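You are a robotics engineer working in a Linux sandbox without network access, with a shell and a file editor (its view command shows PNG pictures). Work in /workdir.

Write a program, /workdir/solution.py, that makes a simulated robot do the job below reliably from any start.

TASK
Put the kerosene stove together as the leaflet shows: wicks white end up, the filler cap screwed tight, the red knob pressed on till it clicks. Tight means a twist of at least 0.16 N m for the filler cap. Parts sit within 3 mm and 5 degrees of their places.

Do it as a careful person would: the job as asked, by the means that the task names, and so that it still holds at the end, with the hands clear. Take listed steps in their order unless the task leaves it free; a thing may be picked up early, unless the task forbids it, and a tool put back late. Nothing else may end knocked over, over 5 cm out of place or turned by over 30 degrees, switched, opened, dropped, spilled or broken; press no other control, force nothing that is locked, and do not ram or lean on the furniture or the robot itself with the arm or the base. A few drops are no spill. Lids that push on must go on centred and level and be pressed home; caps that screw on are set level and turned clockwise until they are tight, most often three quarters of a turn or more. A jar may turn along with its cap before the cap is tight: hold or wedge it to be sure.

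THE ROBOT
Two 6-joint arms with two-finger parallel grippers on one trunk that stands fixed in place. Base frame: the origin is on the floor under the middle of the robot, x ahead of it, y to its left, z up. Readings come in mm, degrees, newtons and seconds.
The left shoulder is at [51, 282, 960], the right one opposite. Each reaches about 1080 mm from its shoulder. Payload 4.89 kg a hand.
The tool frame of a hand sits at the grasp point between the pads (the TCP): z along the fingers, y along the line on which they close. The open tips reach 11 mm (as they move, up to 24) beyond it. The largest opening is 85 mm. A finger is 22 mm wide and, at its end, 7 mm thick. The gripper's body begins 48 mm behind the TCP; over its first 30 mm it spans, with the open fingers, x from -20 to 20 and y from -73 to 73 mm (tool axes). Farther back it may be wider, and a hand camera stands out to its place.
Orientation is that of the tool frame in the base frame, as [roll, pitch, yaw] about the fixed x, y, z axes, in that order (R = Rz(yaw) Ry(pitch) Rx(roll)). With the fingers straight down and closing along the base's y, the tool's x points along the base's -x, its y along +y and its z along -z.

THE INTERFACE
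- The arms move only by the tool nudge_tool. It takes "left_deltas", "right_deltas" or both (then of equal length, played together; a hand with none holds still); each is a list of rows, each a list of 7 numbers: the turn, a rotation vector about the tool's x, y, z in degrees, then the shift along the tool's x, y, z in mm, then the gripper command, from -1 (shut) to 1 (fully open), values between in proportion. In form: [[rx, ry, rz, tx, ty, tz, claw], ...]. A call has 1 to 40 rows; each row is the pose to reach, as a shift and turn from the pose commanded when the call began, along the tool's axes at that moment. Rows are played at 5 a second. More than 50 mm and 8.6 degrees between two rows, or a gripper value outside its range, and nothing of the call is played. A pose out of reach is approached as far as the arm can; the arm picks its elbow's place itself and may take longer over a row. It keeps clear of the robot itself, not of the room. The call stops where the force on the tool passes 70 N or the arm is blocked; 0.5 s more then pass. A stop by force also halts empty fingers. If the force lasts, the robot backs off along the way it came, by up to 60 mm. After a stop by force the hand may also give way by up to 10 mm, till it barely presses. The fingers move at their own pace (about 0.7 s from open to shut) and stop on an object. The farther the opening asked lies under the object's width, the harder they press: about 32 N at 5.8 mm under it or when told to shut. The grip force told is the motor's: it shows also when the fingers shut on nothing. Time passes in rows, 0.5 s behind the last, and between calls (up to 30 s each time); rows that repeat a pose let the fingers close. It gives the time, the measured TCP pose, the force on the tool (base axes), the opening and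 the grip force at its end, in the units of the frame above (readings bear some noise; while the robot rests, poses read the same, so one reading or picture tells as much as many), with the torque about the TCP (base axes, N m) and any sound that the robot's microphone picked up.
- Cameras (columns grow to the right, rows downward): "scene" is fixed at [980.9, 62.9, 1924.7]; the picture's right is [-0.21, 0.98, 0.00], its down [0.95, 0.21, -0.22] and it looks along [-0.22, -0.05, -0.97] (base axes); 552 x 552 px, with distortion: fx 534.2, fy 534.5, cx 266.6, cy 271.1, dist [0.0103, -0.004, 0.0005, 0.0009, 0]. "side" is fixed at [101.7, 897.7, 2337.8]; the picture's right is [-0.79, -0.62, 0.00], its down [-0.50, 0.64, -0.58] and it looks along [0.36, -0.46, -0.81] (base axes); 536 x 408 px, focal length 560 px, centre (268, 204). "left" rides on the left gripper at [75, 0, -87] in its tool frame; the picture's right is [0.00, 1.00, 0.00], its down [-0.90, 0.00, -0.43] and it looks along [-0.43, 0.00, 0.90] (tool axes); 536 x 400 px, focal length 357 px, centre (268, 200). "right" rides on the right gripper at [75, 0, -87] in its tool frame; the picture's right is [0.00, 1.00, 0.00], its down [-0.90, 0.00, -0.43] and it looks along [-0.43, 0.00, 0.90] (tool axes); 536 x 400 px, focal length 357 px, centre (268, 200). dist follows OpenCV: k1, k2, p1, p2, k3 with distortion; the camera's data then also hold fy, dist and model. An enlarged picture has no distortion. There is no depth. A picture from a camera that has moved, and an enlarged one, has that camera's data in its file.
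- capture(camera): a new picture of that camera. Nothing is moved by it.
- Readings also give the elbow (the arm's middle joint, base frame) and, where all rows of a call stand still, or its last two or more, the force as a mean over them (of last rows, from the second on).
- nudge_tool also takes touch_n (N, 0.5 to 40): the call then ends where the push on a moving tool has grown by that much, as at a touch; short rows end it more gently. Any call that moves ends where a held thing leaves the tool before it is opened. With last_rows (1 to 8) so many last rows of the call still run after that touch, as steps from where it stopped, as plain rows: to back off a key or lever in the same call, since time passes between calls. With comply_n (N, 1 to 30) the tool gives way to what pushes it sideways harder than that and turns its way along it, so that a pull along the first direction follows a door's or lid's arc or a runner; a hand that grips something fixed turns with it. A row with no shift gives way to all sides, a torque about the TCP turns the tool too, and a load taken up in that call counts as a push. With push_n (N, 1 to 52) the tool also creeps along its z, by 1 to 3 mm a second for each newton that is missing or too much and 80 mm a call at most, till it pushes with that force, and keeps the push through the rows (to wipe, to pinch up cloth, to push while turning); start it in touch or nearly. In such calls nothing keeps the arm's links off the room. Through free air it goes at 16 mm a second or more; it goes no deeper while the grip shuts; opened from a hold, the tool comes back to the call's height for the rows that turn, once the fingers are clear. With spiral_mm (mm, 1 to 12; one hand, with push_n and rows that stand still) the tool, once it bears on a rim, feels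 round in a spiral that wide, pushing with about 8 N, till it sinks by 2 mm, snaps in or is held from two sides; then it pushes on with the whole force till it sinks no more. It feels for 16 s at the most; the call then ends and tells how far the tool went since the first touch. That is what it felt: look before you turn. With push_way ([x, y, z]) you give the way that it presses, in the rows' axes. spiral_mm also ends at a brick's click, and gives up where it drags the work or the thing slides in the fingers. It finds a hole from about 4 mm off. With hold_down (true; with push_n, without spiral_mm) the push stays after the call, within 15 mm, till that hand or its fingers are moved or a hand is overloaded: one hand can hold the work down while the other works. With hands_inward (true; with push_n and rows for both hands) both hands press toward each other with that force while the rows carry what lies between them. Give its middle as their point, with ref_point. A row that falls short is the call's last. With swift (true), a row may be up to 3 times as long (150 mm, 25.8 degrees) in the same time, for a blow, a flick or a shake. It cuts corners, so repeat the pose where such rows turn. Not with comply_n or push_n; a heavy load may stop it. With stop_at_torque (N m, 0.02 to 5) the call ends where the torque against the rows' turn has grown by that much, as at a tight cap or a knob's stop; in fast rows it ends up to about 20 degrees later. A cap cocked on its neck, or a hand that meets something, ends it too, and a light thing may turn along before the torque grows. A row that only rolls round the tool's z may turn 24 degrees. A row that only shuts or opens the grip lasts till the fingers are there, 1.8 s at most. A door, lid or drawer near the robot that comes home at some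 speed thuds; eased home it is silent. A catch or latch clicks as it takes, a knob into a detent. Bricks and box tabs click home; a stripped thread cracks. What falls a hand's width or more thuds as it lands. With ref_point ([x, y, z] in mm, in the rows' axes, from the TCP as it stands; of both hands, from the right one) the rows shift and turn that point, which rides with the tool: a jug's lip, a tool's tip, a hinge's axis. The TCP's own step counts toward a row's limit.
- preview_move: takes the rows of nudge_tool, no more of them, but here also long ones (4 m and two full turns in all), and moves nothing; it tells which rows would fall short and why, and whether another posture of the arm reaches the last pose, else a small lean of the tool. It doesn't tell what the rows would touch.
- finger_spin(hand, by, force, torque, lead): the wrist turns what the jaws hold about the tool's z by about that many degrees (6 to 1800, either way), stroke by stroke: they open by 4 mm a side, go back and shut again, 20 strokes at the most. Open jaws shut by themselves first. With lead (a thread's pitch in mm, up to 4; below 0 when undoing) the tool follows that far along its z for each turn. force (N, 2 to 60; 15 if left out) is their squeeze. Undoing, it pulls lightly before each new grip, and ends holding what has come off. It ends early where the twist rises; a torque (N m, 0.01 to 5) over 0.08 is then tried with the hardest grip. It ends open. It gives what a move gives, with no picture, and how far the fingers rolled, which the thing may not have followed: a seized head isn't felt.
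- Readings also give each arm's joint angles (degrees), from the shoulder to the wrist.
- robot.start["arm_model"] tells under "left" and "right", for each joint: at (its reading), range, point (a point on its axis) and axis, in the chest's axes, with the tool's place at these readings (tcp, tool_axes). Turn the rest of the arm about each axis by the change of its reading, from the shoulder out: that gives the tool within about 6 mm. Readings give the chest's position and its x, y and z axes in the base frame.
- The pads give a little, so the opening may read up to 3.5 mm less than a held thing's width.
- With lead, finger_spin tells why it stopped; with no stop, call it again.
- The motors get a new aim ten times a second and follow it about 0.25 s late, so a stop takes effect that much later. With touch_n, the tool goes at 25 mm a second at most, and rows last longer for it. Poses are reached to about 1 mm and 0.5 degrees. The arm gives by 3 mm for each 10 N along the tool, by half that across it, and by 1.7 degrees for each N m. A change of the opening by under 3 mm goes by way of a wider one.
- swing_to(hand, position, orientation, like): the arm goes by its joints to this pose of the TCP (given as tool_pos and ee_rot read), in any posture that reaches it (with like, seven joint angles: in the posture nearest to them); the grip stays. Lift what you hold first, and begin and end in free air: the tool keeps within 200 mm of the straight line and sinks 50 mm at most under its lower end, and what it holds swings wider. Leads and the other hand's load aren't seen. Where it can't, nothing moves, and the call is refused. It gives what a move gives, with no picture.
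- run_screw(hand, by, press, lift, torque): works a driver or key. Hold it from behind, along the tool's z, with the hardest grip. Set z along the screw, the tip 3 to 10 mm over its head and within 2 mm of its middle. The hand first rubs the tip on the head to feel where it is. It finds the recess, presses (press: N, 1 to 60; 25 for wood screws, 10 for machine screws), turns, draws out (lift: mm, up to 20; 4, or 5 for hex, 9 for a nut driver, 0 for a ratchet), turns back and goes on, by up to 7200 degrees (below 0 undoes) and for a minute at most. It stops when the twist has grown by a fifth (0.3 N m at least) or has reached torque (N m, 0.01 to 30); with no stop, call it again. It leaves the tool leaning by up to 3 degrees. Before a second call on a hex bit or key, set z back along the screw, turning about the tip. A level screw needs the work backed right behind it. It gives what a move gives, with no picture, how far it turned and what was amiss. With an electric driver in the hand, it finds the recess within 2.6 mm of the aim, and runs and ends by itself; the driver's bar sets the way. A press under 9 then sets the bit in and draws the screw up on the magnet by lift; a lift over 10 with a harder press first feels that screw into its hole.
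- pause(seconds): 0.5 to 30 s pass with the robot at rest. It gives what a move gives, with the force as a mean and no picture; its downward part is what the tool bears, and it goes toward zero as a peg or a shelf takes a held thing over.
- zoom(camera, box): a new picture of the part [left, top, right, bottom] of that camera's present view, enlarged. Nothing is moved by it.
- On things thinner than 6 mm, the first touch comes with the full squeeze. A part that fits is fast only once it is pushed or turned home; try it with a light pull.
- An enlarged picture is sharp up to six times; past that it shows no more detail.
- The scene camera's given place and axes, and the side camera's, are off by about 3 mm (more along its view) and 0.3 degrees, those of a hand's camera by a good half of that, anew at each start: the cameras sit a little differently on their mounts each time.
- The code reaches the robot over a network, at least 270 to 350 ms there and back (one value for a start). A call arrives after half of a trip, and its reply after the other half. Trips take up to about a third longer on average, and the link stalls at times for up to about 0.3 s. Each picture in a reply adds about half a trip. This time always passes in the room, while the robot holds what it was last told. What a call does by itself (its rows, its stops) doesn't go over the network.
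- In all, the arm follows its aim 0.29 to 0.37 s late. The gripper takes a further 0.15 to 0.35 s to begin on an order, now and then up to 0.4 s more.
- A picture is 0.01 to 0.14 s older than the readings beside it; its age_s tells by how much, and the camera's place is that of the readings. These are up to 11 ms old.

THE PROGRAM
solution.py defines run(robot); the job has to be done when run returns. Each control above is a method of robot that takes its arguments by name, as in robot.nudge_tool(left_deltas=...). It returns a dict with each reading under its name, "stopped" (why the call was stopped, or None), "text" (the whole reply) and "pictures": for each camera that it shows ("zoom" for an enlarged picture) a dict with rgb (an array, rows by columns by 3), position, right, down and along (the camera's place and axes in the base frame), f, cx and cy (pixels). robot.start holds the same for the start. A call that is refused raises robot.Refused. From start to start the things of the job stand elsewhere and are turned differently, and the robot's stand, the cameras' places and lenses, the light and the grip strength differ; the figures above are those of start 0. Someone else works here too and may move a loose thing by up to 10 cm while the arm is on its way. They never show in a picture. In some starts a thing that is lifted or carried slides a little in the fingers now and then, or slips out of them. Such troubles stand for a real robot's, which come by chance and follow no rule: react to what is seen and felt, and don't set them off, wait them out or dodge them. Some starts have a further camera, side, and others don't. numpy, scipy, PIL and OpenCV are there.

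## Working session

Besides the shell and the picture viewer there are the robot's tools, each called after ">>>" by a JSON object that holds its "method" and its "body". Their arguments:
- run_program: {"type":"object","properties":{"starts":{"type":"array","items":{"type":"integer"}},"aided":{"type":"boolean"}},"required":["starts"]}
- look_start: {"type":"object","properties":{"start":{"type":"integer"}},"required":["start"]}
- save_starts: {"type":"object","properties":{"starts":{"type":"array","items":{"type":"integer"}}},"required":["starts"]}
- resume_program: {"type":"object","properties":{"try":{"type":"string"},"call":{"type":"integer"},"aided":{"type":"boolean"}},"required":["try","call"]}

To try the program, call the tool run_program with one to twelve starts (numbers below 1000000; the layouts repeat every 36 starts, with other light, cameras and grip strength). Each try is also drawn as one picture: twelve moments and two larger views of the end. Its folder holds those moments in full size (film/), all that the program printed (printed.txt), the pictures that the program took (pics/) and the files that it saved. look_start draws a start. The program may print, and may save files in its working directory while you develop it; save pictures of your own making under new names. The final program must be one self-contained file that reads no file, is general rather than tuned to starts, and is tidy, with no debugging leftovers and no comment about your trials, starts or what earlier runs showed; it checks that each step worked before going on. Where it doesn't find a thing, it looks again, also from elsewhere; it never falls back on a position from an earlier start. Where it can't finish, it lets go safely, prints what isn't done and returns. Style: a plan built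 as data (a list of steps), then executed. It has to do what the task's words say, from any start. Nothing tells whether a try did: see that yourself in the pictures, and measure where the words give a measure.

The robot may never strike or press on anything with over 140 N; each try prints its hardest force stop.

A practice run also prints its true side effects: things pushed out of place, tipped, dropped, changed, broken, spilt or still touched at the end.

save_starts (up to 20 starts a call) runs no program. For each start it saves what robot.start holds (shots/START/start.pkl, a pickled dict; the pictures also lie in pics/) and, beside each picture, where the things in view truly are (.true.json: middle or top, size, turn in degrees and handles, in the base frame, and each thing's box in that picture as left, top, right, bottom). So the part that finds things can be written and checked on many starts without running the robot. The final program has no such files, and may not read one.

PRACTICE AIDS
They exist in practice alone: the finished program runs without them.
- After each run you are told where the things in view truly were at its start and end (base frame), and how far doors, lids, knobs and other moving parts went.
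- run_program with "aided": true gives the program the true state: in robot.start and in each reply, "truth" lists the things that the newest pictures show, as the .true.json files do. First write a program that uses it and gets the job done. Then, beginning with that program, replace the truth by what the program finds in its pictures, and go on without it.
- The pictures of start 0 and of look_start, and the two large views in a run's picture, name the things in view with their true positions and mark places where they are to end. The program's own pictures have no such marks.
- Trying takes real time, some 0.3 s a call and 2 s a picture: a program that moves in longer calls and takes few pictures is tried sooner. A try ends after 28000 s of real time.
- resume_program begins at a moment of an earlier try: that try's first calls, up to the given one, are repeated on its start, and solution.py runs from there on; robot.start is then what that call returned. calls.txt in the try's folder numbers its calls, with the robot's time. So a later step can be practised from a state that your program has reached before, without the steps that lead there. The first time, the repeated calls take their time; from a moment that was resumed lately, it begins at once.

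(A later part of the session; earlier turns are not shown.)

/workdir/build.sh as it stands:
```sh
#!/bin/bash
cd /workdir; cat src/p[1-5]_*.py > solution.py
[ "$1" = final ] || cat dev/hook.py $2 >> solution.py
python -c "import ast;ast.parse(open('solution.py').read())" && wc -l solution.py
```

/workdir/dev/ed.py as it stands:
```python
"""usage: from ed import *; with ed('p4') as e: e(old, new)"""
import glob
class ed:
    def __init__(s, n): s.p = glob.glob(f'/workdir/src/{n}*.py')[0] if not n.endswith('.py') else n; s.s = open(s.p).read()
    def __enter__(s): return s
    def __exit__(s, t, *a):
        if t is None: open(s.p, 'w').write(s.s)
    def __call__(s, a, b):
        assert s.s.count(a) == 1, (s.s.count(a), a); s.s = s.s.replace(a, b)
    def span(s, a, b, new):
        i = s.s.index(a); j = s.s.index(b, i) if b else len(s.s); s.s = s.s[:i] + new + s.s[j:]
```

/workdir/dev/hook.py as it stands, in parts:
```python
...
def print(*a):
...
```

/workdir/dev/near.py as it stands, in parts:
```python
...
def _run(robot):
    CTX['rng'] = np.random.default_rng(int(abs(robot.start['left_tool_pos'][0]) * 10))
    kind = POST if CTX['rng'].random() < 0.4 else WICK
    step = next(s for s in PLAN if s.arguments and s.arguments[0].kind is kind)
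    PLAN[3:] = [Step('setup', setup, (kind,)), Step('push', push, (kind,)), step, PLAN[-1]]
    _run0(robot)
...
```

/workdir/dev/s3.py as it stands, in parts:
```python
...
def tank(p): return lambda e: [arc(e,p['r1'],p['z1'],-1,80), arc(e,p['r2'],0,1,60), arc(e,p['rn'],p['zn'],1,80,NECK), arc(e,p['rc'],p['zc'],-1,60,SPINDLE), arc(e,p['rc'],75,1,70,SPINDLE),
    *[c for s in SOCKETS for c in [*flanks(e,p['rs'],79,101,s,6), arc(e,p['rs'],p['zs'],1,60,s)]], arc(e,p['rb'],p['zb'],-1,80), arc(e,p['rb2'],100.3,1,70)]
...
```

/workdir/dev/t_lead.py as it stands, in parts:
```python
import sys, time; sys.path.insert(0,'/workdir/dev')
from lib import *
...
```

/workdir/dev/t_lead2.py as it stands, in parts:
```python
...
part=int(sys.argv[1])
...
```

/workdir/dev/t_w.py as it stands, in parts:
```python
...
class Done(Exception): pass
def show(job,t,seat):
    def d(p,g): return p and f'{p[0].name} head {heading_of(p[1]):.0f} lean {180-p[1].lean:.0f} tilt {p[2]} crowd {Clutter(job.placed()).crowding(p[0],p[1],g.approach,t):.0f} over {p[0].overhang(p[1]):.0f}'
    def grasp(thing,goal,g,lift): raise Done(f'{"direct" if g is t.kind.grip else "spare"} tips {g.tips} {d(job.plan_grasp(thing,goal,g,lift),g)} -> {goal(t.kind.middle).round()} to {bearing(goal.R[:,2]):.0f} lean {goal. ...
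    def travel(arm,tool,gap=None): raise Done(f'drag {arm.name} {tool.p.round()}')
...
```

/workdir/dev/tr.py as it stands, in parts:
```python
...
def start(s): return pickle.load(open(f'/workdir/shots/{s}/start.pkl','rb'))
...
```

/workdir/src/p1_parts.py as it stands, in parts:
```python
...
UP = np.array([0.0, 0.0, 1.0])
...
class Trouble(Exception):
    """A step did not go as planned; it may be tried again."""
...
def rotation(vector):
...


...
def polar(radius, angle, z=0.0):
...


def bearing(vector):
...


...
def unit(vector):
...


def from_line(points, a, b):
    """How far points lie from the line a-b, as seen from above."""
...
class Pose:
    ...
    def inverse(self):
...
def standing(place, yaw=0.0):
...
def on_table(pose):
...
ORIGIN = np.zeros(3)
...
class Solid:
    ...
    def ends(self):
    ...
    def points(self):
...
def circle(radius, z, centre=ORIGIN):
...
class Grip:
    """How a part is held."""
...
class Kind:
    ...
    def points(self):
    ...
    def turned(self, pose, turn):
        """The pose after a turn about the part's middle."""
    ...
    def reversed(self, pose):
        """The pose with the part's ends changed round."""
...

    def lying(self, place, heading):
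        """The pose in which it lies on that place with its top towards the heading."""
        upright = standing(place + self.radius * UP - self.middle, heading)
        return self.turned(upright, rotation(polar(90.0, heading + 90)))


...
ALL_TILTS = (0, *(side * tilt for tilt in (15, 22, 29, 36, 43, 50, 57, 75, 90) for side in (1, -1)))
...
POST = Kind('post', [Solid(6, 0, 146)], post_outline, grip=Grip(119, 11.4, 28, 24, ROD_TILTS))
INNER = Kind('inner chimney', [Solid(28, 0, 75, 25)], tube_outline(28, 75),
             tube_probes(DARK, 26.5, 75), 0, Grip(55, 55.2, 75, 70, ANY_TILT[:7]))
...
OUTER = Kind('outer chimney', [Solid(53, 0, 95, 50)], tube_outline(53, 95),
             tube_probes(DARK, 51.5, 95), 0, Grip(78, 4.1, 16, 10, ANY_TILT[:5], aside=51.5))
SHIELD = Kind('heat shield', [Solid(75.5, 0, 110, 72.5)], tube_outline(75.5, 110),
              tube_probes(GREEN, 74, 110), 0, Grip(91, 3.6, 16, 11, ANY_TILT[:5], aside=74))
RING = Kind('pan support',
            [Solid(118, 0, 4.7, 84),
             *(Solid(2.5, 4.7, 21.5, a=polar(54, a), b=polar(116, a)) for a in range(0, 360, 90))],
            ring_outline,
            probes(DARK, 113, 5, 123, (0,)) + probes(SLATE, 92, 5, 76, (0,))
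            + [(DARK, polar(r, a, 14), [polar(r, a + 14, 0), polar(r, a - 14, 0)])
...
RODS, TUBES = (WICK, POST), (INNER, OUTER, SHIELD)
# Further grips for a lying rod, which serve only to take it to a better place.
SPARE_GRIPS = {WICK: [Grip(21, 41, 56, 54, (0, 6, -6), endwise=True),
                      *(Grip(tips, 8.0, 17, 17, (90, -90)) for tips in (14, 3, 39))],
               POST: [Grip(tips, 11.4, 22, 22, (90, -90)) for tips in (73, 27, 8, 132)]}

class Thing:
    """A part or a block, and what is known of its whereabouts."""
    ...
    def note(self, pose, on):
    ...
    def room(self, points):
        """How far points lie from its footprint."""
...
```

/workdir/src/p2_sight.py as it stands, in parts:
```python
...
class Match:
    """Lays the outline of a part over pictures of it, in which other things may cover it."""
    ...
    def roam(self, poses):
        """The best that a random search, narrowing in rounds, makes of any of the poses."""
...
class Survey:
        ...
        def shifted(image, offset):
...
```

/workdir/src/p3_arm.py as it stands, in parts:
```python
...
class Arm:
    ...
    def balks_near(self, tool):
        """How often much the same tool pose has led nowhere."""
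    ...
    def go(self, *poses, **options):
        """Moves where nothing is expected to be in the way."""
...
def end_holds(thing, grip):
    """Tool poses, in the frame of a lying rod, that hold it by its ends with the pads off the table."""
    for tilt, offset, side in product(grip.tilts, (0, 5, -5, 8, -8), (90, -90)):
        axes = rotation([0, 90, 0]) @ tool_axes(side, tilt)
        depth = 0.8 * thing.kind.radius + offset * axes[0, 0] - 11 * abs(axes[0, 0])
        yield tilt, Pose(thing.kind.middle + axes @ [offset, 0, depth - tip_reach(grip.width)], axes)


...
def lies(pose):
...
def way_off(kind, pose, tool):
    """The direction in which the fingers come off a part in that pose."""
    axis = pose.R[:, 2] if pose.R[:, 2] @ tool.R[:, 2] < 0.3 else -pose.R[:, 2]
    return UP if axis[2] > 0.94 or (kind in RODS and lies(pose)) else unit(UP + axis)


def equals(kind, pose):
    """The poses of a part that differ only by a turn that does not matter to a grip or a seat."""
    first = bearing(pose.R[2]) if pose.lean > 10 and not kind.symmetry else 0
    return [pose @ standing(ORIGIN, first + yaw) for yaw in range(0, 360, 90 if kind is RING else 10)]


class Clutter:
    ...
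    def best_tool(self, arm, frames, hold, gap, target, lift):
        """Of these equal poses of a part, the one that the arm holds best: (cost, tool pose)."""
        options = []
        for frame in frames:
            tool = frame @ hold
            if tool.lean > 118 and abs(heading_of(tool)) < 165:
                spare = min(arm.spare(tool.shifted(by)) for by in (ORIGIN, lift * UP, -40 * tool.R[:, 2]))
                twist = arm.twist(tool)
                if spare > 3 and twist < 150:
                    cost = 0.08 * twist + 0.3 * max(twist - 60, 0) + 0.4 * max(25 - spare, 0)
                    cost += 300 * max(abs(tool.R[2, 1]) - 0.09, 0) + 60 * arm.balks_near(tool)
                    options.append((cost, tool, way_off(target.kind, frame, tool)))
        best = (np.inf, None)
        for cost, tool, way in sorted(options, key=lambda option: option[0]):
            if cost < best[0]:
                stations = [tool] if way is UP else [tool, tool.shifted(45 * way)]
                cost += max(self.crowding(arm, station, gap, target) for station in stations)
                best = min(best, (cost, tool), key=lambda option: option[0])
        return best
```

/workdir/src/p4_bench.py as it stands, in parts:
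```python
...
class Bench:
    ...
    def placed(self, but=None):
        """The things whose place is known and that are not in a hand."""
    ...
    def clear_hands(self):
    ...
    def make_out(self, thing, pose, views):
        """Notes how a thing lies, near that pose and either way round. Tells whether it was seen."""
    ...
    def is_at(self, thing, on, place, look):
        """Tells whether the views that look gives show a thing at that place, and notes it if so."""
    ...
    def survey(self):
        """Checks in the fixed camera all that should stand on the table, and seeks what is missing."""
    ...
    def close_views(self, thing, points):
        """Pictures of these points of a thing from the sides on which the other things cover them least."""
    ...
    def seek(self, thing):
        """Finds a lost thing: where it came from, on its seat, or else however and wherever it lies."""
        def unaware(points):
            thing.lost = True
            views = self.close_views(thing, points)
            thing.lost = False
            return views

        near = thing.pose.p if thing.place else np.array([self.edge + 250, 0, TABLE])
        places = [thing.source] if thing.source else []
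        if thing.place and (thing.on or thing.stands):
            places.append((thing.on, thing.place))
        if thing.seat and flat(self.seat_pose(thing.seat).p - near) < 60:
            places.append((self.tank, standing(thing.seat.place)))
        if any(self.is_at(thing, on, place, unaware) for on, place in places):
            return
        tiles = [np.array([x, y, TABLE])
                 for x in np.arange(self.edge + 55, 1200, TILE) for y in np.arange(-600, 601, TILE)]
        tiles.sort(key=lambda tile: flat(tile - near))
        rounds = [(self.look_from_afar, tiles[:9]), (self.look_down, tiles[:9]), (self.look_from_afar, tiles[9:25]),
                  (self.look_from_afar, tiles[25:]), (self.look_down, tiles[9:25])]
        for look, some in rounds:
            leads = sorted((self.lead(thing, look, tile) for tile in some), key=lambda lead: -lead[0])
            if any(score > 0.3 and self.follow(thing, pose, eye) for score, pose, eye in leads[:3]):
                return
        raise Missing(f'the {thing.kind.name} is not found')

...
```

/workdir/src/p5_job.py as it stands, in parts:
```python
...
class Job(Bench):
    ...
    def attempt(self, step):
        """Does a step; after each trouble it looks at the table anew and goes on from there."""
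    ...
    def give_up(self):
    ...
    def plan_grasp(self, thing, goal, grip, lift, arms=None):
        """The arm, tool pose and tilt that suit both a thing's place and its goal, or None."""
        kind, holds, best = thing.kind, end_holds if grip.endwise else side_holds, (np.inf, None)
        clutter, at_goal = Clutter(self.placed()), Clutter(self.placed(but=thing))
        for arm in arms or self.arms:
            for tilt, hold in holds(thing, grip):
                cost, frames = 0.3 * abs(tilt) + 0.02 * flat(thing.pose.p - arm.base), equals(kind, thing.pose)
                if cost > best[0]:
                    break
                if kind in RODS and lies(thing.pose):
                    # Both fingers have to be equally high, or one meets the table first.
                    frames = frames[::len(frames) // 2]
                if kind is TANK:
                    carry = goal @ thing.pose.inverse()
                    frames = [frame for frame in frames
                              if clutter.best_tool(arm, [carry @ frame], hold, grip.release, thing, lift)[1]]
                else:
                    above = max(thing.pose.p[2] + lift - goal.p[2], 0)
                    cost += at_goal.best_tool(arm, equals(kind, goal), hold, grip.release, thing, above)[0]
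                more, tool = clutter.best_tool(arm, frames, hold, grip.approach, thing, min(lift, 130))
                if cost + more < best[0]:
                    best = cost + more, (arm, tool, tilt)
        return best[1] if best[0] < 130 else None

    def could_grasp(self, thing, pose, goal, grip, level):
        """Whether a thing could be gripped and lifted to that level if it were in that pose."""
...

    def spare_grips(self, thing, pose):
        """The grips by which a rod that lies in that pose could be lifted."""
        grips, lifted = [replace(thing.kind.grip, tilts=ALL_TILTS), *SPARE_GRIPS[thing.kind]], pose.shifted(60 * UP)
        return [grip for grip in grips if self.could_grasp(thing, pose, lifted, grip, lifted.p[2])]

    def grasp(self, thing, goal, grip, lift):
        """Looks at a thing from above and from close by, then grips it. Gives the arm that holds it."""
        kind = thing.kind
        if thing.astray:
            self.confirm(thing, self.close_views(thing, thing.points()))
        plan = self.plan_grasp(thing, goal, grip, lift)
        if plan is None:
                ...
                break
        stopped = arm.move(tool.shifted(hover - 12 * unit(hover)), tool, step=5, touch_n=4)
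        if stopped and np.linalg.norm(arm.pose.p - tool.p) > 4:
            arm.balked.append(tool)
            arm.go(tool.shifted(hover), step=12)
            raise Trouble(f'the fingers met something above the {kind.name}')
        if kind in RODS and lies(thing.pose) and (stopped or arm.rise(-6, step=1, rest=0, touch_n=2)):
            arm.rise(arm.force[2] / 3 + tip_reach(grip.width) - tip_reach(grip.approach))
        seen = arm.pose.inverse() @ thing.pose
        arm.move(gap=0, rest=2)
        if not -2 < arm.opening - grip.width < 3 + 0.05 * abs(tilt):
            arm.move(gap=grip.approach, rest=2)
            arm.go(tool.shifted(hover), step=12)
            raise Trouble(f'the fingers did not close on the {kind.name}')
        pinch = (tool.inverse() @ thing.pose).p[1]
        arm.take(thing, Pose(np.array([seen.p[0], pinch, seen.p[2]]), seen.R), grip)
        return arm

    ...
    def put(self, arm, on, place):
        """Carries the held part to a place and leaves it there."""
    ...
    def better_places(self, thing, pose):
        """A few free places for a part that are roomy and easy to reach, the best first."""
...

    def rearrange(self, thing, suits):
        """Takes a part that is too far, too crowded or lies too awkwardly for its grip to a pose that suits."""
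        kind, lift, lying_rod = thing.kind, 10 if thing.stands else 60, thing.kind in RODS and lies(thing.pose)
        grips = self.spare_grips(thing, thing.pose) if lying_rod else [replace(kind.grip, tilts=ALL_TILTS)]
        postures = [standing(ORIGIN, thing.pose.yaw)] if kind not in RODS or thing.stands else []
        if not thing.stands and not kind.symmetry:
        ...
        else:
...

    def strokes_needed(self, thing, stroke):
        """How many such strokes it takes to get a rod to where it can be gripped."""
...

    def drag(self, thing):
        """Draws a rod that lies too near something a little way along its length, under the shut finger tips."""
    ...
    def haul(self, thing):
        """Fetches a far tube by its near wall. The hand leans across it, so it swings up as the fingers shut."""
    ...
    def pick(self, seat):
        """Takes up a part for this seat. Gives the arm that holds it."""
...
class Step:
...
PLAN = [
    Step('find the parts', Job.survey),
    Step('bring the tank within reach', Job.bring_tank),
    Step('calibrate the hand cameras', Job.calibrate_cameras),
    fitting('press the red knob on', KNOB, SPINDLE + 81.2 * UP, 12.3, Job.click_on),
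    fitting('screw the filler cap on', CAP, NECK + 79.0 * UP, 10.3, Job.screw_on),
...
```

View /tmp/v.png

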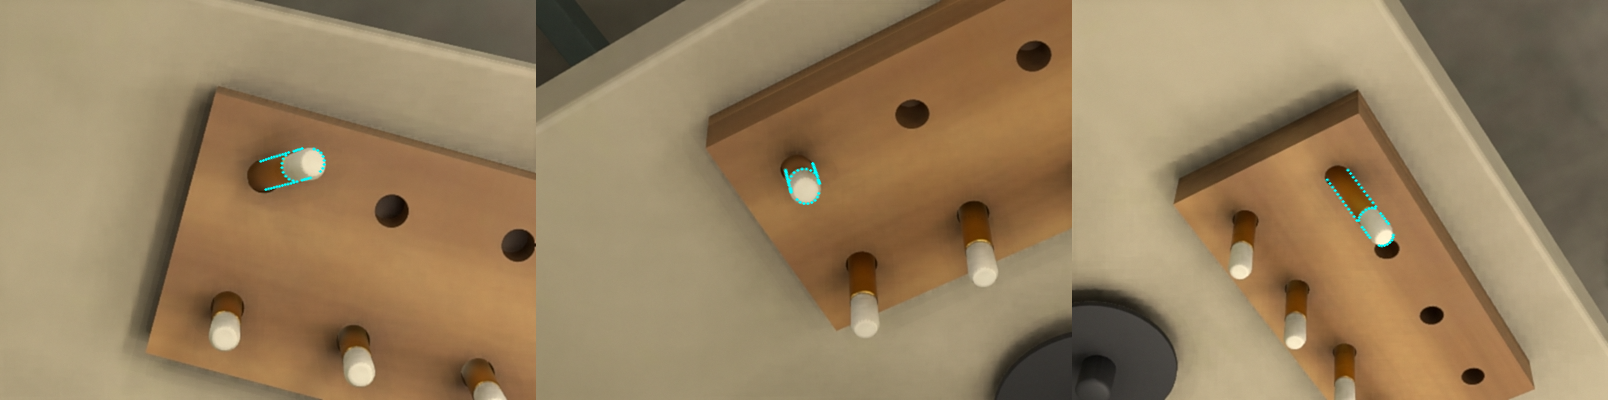

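```bash
cd /workdir/dev && ls -la /tmp/lead_cases.pkl; tail -n +41 t_lead2.py; head -30 t_lead.py; python - <<'E'
import sys; sys.path.insert(0,'/workdir/dev')
from ed import *
with ed('p1') as e:
    e('''    def lying(self, place, heading):
        """The pose in which it lies on that place with its top towards the heading."""
        upright = standing(place + self.radius * UP - self.middle, heading)
        return self.turned(upright, rotation(polar(90.0, heading + 90)))
''','''    def lying(self, place, heading, lean=90.0):
        """The pose in which it lies on that place with its top towards the heading."""
        upright = standing(place + self.radius * UP - self.middle, heading)
        return self.turned(upright, rotation(polar(lean, heading + 90)))

    def wedged(self, pose):
        """Poses in which it may be stuck askew a little above that one."""
        return [self.turned(pose.shifted(6 * UP), rotation(polar(np.degrees(shift / self.size), heading)))
                for shift in (9, 18) for heading in range(0, 360, 30)]
''')
    e('''# Further grips for a lying rod, which serve only to take it to a better place.''','''# Further grips for a lying part, which serve only to take it to a better place.''')
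    e('''               POST: [Grip(tips, 11.4, 22, 22, (90, -90)) for tips in (73, 27, 8, 132)]}''',
      '''               POST: [Grip(tips, 11.4, 22, 22, (90, -90)) for tips in (73, 27, 8, 132)],
               INNER: [*(Grip(tips, 55.2, 67, 67, (90, -90, 75, -75)) for tips in (38, 20, 68, 7)),
                       Grip(37.5, 74, 85, 85, (0, 12, -12, 24, -24), endwise=True)]}''')
with ed('p3') as e:
    e('''    """Tool poses, in the frame of a lying rod, that hold it by its ends with the pads off the table."""''',
      '''    """Tool poses, in the frame of a lying part, that hold it by its ends with the pads off the table."""''')
    e('''    return UP if axis[2] > 0.94 or (kind in RODS and lies(pose)) else unit(UP + axis)''',
      '''    if axis[2] > 0.94 or (kind in RODS and lies(pose)):
        return UP
    return unit(tool.R @ ((UP + axis) @ tool.R * [1, 0, 1]))''')
    e('''                    cost += 300 * max(abs(tool.R[2, 1]) - 0.09, 0) + 60 * arm.balks_near(tool)''',
      '''                    uneven = max(abs(tool.R[2, 1]) - 0.09, 0)
                    cost += (70 if target.kind in TUBES else 300) * uneven + 60 * arm.balks_near(tool)''')
with ed('p4') as e:
    e.span('''        def unaware(points):''','''        near = thing.pose.p if thing.place''','')
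    e('''        if any(self.is_at(thing, on, place, unaware) for on, place in places):
            return
''','''        for on, place in places:
            pose = on.pose @ place if on else place
            views = self.close_views(thing, pose(thing.kind.points()))
            if self.is_at(thing, on, place, lambda points: views):
                return
            if self.make_out(thing, Match(thing.kind, views, self.placed()).roam(thing.kind.wedged(pose)), views):
                return
''')
with ed('p5') as e:
    e('''                else:
                    above = max(''','''                elif goal:
                    above = max(''')
    e('''that suit both a thing's place and its goal, or None."""''','''that suit a thing's place and its goal, if it has one; or None."""''')
    e.span('''    def spare_grips(''','''    def grasp(''','''    def spare_grips(self, thing, pose):
        """The grips by which a part in that pose could be lifted."""
        grips = [replace(thing.kind.grip, tilts=ALL_TILTS), *SPARE_GRIPS.get(thing.kind, []) * lies(pose)]
        return [grip for grip in grips if self.could_grasp(thing, pose, None, grip, pose.p[2] + self.hop(thing))]

    @staticmethod
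    def hop(thing):
        """How high a part has to be lifted on its way to another place on the table."""
        return 10 if thing.stands else 60

''')
    e.span('''    def rearrange(''','''    def strokes_needed(''','''    def better_poses(self, thing):
        """Poses on free places in which a part may be easier to grip, the best first."""
        kind = thing.kind
        postures = [standing(ORIGIN, thing.pose.yaw)] if kind not in RODS or thing.stands else []
        if not thing.stands and not kind.symmetry:
            postures += [kind.lying(ORIGIN, heading) for heading in (150, -150, 180, 120, -120, 90, -90)]
        return [posture.shifted(place) for posture in postures for place in self.better_places(thing, posture)]

    def shift(self, thing, goals):
        """Takes a part to the first of these poses that it can be taken to. Tells whether there was one."""
        grips = self.spare_grips(thing, thing.pose)
        for goal in goals if grips else ():
            for grip in grips:
                if self.plan_grasp(thing, goal, grip, self.hop(thing)):
                    arm = self.grasp(thing, goal, grip, self.hop(thing))
                    arm.go(arm.aim.shifted(10 * UP), step=6, rest=0)
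                    self.put(arm, None, goal)
                    return True
        return False

    def make_room(self, thing):
        """Moves a part that stands in the way of every grip on this one. Tells whether there was such a part."""
        def frees(pose):
            now, other.place = other.place, pose
            grips = self.spare_grips(thing, thing.pose)
            other.place = now
            return grips

        for other in sorted(self.placed(but=thing), key=lambda other: other.room(thing.middle)):
            if other.stands and other.kind.grip and other is not self.tank and other.room(thing.middle) < 150:
                if frees(other.pose.shifted(-300 * UP)) and self.shift(other, filter(frees, self.better_poses(other))):
                    return True
        return False

    def rearrange(self, thing, suits):
        """Takes a part that is too far, too crowded or lies too awkwardly for its grip to a pose that suits."""
        kind, goals = thing.kind, self.better_poses(thing)
        if self.shift(thing, chain(filter(suits, goals), goals)) or self.make_room(thing):
            return
        if kind in (OUTER, SHIELD) and thing.stands:
            self.haul(thing)
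        elif kind in RODS and lies(thing.pose):
            self.drag(thing)
        else:
            raise Trouble(f'there is no way to grip the {kind.name}')

''')
with ed('/workdir/dev/t_w.py') as e:
    e('''def grasp(thing,goal,g,lift): raise Done(f'{''','''def grasp(thing,goal,g,lift): raise Done(f'room {thing.kind.name} {goal.p.round()}' if thing is not t else f'{''')
E
(timeout 560 python t_mc2.py i 60 > /tmp/mi.txt 2>&1 &) ; timeout 560 python t_mc2.py o 60 > /tmp/mo.txt 2>&1; cat /tmp/mi.txt /tmp/mo.txt
```

```text
-rw-r--r-- 1 agent agent 16424259 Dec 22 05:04 /tmp/lead_cases.pkl
    for f in (old,new):
        t0=time.time(); s,p,_=f(kind,v,tile,alike); dt=time.time()-t0
        d=np.linalg.norm(v.project(p(kind.middle))-v.project(c))/v.scale(c)
        mask=Thing(Kind('m',[Solid(16,0,10)],None),standing(c-5*UP))
        s2,p2,_=f(kind,v,tile,alike+[mask])
        out+=f' | {s:.2f} d{d:4.0f} l{p.lean:3.0f} br{Match(kind,[v]).brass_end(p):5.2f} false {s2:.2f} l{p2.lean:3.0f} {dt:.1f}s'
    print(out,flush=True)
import sys, time; sys.path.insert(0,'/workdir/dev')
from lib import *
cases=[]
rng=np.random.default_rng(1)
K={'wick':WICK,'post':POST,'red knob':KNOB,'filler cap':CAP}
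for run in ('20_2','20_11','20_14','20_15'):
    try: L=load(run)
    except Exception as e: print(run,e); continue
    for i,e in enumerate(L):
        if 'spot' in e and e['kind'] in ('wick','post') and e.get('truth'):
            k=K[e['kind']]; T=[t for t in e['truth'] if e['kind'] in t['name'] and 'block' not in t['name'] and 'knob' not in t['name']]
            if not T: continue
            loose=[t for t in T if t['tilt']>30 or abs(t['centre'][2]-745-k.height/2)>2]
            if not loose: continue
            t=min(loose,key=lambda t:flat(t['centre']-e['spot']))
            v=view(L,i); v.told=v.told.shifted(-np.array(e['err']))
            if not v.shows(v.project(np.array(t['centre']))[None])[0] or t['centre'][2]<735: continue
            others=[(o['centre'],o['tilt']) for o in T if o is not t]
            cases.append((f'{run}:{i}',e['kind'],e['png'],e['pic'],(v.told.p,v.told.R),np.array(t['centre']),t['tilt'],others))
L=load('38_217')
for i in (75,76,93,94,99):
    e=L[i]; v=view(L,i)
    cases.append((f'217:{i}','wick',e['png'],e['pic'],(v.told.p,v.told.R),np.array([742,-111,744.]),90,[(p+21*UP,0) for n,p,R in e['things'] if n=='wick']))
pickle.dump(cases,open('/tmp/lead_cases.pkl','wb'))
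for c in cases: print(c[0],c[1],c[5],round(c[6]),len(c[7]))
0 42_232 [1141. -265.  793.] 149 room 69 reach 1092 room heat shield [ 924. -334.  740.] 2s
2 42_233 [1073. -402.  793.] 240 room 130 reach 1013 there is no way to grip the outer chimney 1s
7 42_228 [ 944. -300.  793.] 105 room 0 reach 893 there is no way to grip the outer chimney 4s
10 46_258 [1058. -392.  793.] 255 room 87 reach 999 there is no way to grip the outer chimney 1s
11 46_238 [1097. -289.  793.] 115 room 122 reach 1045 there is no way to grip the outer chimney 1s
16 42_229 [ 944. -112.  793.] 129 room 5 reach 936 there is no way to grip the outer chimney 3s
23 42_230 [ 891. -329.  793.] 261 room 24 reach 836 there is no way to grip the outer chimney 2s
25 42_226 [ 946. -428.  793.] 258 room 1 reach 886 there is no way to grip the outer chimney 2s
26 42_234 [ 932. -458.  793.] 262 room 32 reach 873 there is no way to grip the outer chimney 2s
32 42_226 [ 847. -470.  793.] 232 room 76 reach 789 there is no way to grip the outer chimney 3s
34 42_234 [1088. -502.  793.] 241 room 68 reach 1031 there is no way to grip the outer chimney 1s
36 42_217 [1026. -392.  793.] 109 room 7 reach 966 room heat shield [ 950. -206.  740.] 3s
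40 46_241 [ 871. -329.  793.] 270 room 51 reach 816 there is no way to grip the outer chimney 1s
42 42_228 [1008. -275.  793.] 132 room 12 reach 959 room heat shield [ 854. -206.  740.] 3s
46 42_234 [1043. -447.  793.] 119 room 21 reach 983 room heat shield [ 921. -270.  740.] 2s
51 42_217 [1059. -506.  793.] 244 room 103 reach 1003 there is no way to grip the outer chimney 1s
52 42_232 [1183. -169.  793.] 131 room 107 reach 1150 there is no way to grip the outer chimney 1s
56 46_258 [1096. -333.  793.] 117 room 73 reach 1040 room heat shield [ 896. -246.  740.] 2s
Counter({'spare tips 78': 30, 'there': 13, 'direct tips 78': 12, 'room': 5}) 160
```

```bash
cd /workdir/dev && cat /tmp/mi.txt; python - <<'E'
import sys; sys.path.insert(0,'/workdir/dev')
from ed import *
with ed('p3') as e:
    e('''    first = bearing(pose.R[2]) if pose.lean > 10 and not kind.symmetry else 0
    return [pose @ standing(ORIGIN, first + yaw) for yaw in range(0, 360, 90 if kind is RING else 10)]
''','''    poses = []
    for each in (pose, kind.reversed(pose)) if kind in TUBES and lies(pose) else [pose]:
        first = bearing(each.R[2]) if each.lean > 10 and not kind.symmetry else 0
        poses += [each @ standing(ORIGIN, first + yaw) for yaw in range(0, 360, 90 if kind is RING else 10)]
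    return poses
''')
with ed('p5') as e:
    e('''        seen = arm.pose.inverse() @ thing.pose
''','''        if kind in TUBES and thing.pose.R[:, 2] @ tool.R[:, 2] > 0:
            thing.note(kind.reversed(thing.pose), None)
        seen = arm.pose.inverse() @ thing.pose
''')
E
(timeout 560 python t_mc2.py i 60 > /tmp/mi.txt 2>&1 &) ; timeout 560 python t_mc2.py o 60 > /tmp/mo.txt 2>&1; sleep 30; cat /tmp/mi.txt /tmp/mo.txt
```

```text
Counter({'direct tips 55': 32, 'spare tips 55': 24, 'spare tips 68': 2, 'spare tips 38': 1, 'spare tips 37.5': 1}) 379
0 42_232 [1141. -265.  793.] 149 room 69 reach 1092 room heat shield [ 924. -334.  740.] 4s
2 42_233 [1073. -402.  793.] 240 room 130 reach 1013 there is no way to grip the outer chimney 1s
7 42_228 [ 944. -300.  793.] 105 room 0 reach 893 there is no way to grip the outer chimney 9s
10 46_258 [1058. -392.  793.] 255 room 87 reach 999 there is no way to grip the outer chimney 1s
11 46_238 [1097. -289.  793.] 115 room 122 reach 1045 there is no way to grip the outer chimney 1s
16 42_229 [ 944. -112.  793.] 129 room 5 reach 936 room heat shield [ 934. -343.  740.] 9s
25 42_226 [ 946. -428.  793.] 258 room 1 reach 886 room heat shield [ 908. -231.  740.] 6s
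34 42_234 [1088. -502.  793.] 241 room 68 reach 1031 there is no way to grip the outer chimney 2s
36 42_217 [1026. -392.  793.] 109 room 7 reach 966 room heat shield [ 950. -206.  740.] 3s
42 42_228 [1008. -275.  793.] 132 room 12 reach 959 room heat shield [ 854. -206.  740.] 4s
46 42_234 [1043. -447.  793.] 119 room 21 reach 983 room heat shield [ 921. -270.  740.] 3s
51 42_217 [1059. -506.  793.] 244 room 103 reach 1003 there is no way to grip the outer chimney 1s
52 42_232 [1183. -169.  793.] 131 room 107 reach 1150 there is no way to grip the outer chimney 1s
56 46_258 [1096. -333.  793.] 117 room 73 reach 1040 room heat shield [ 896. -246.  740.] 3s
Counter({'spare tips 78': 32, 'direct tips 78': 14, 'room': 7, 'there': 7}) 237
```

```bash
cd /workdir/dev && cat /tmp/mi.txt; cat > lay.py <<'E'

CTX['dump'] = True
def _run(robot):
    job = Job(robot); rng = np.random.default_rng(int(abs(robot.start['left_tool_pos'][0]) * 10))
    for step in PLAN[:3]: job.attempt(step)
    def room_of(t, pose):
        pts = pose(np.vstack([circle(t.kind.radius, z)[::2] for z in np.linspace(0, t.kind.height, 6)]))
        return min(np.max([from_line(q, *s.ends()) - s.outer, q[:, 2] - s.top], 0).min() for o in job.placed(but=t) for s in o.kind.solids for q in [o.pose.inverse()(pts)])
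    def goals(t, home):
        for _ in range(300):
            pose = t.kind.lying(home.p + rng.random() * (job.tank.pose.p - home.p) + [*rng.normal(0, 40, 2), 0], rng.uniform(0, 360))
            if 1 < room_of(t, pose) < (25 if t.kind is INNER else 150) and pose(t.kind.middle)[0] > job.edge + 90: yield pose
    for n, kind in enumerate((OUTER, INNER, OUTER, INNER, INNER, OUTER)):
        t = next(t for t in job.things if t.kind is kind); home = on_table(t.pose)
        step = next(s for s in PLAN if s.arguments and s.arguments[0].kind is kind)
        def lay(job):
            if t.stands and not job.shift(t, goals(t, home)): print('cannot lay')
        def lose(job):
            t.lost = True; t.source = None; job.survey()
        def stand_up(job):
            job.put(job.pick(step.arguments[0]), None, job.better_poses(Thing(kind, home))[0])
        if not all(job.attempt(s) for s in (Step(f'lay {kind.name}', lay), Step('lose', lose), step if n > 3 else Step(f'stand {kind.name}', stand_up))):
            print('FAILED', n); job.give_up(); return
    job.clear_hands()
E
cd .. && ./build.sh dev dev/lay.py
```

```text
Counter({'direct tips 55': 32, 'spare tips 55': 24, 'spare tips 68': 2, 'spare tips 38': 1, 'spare tips 37.5': 1}) 379
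2229 solution.py
```

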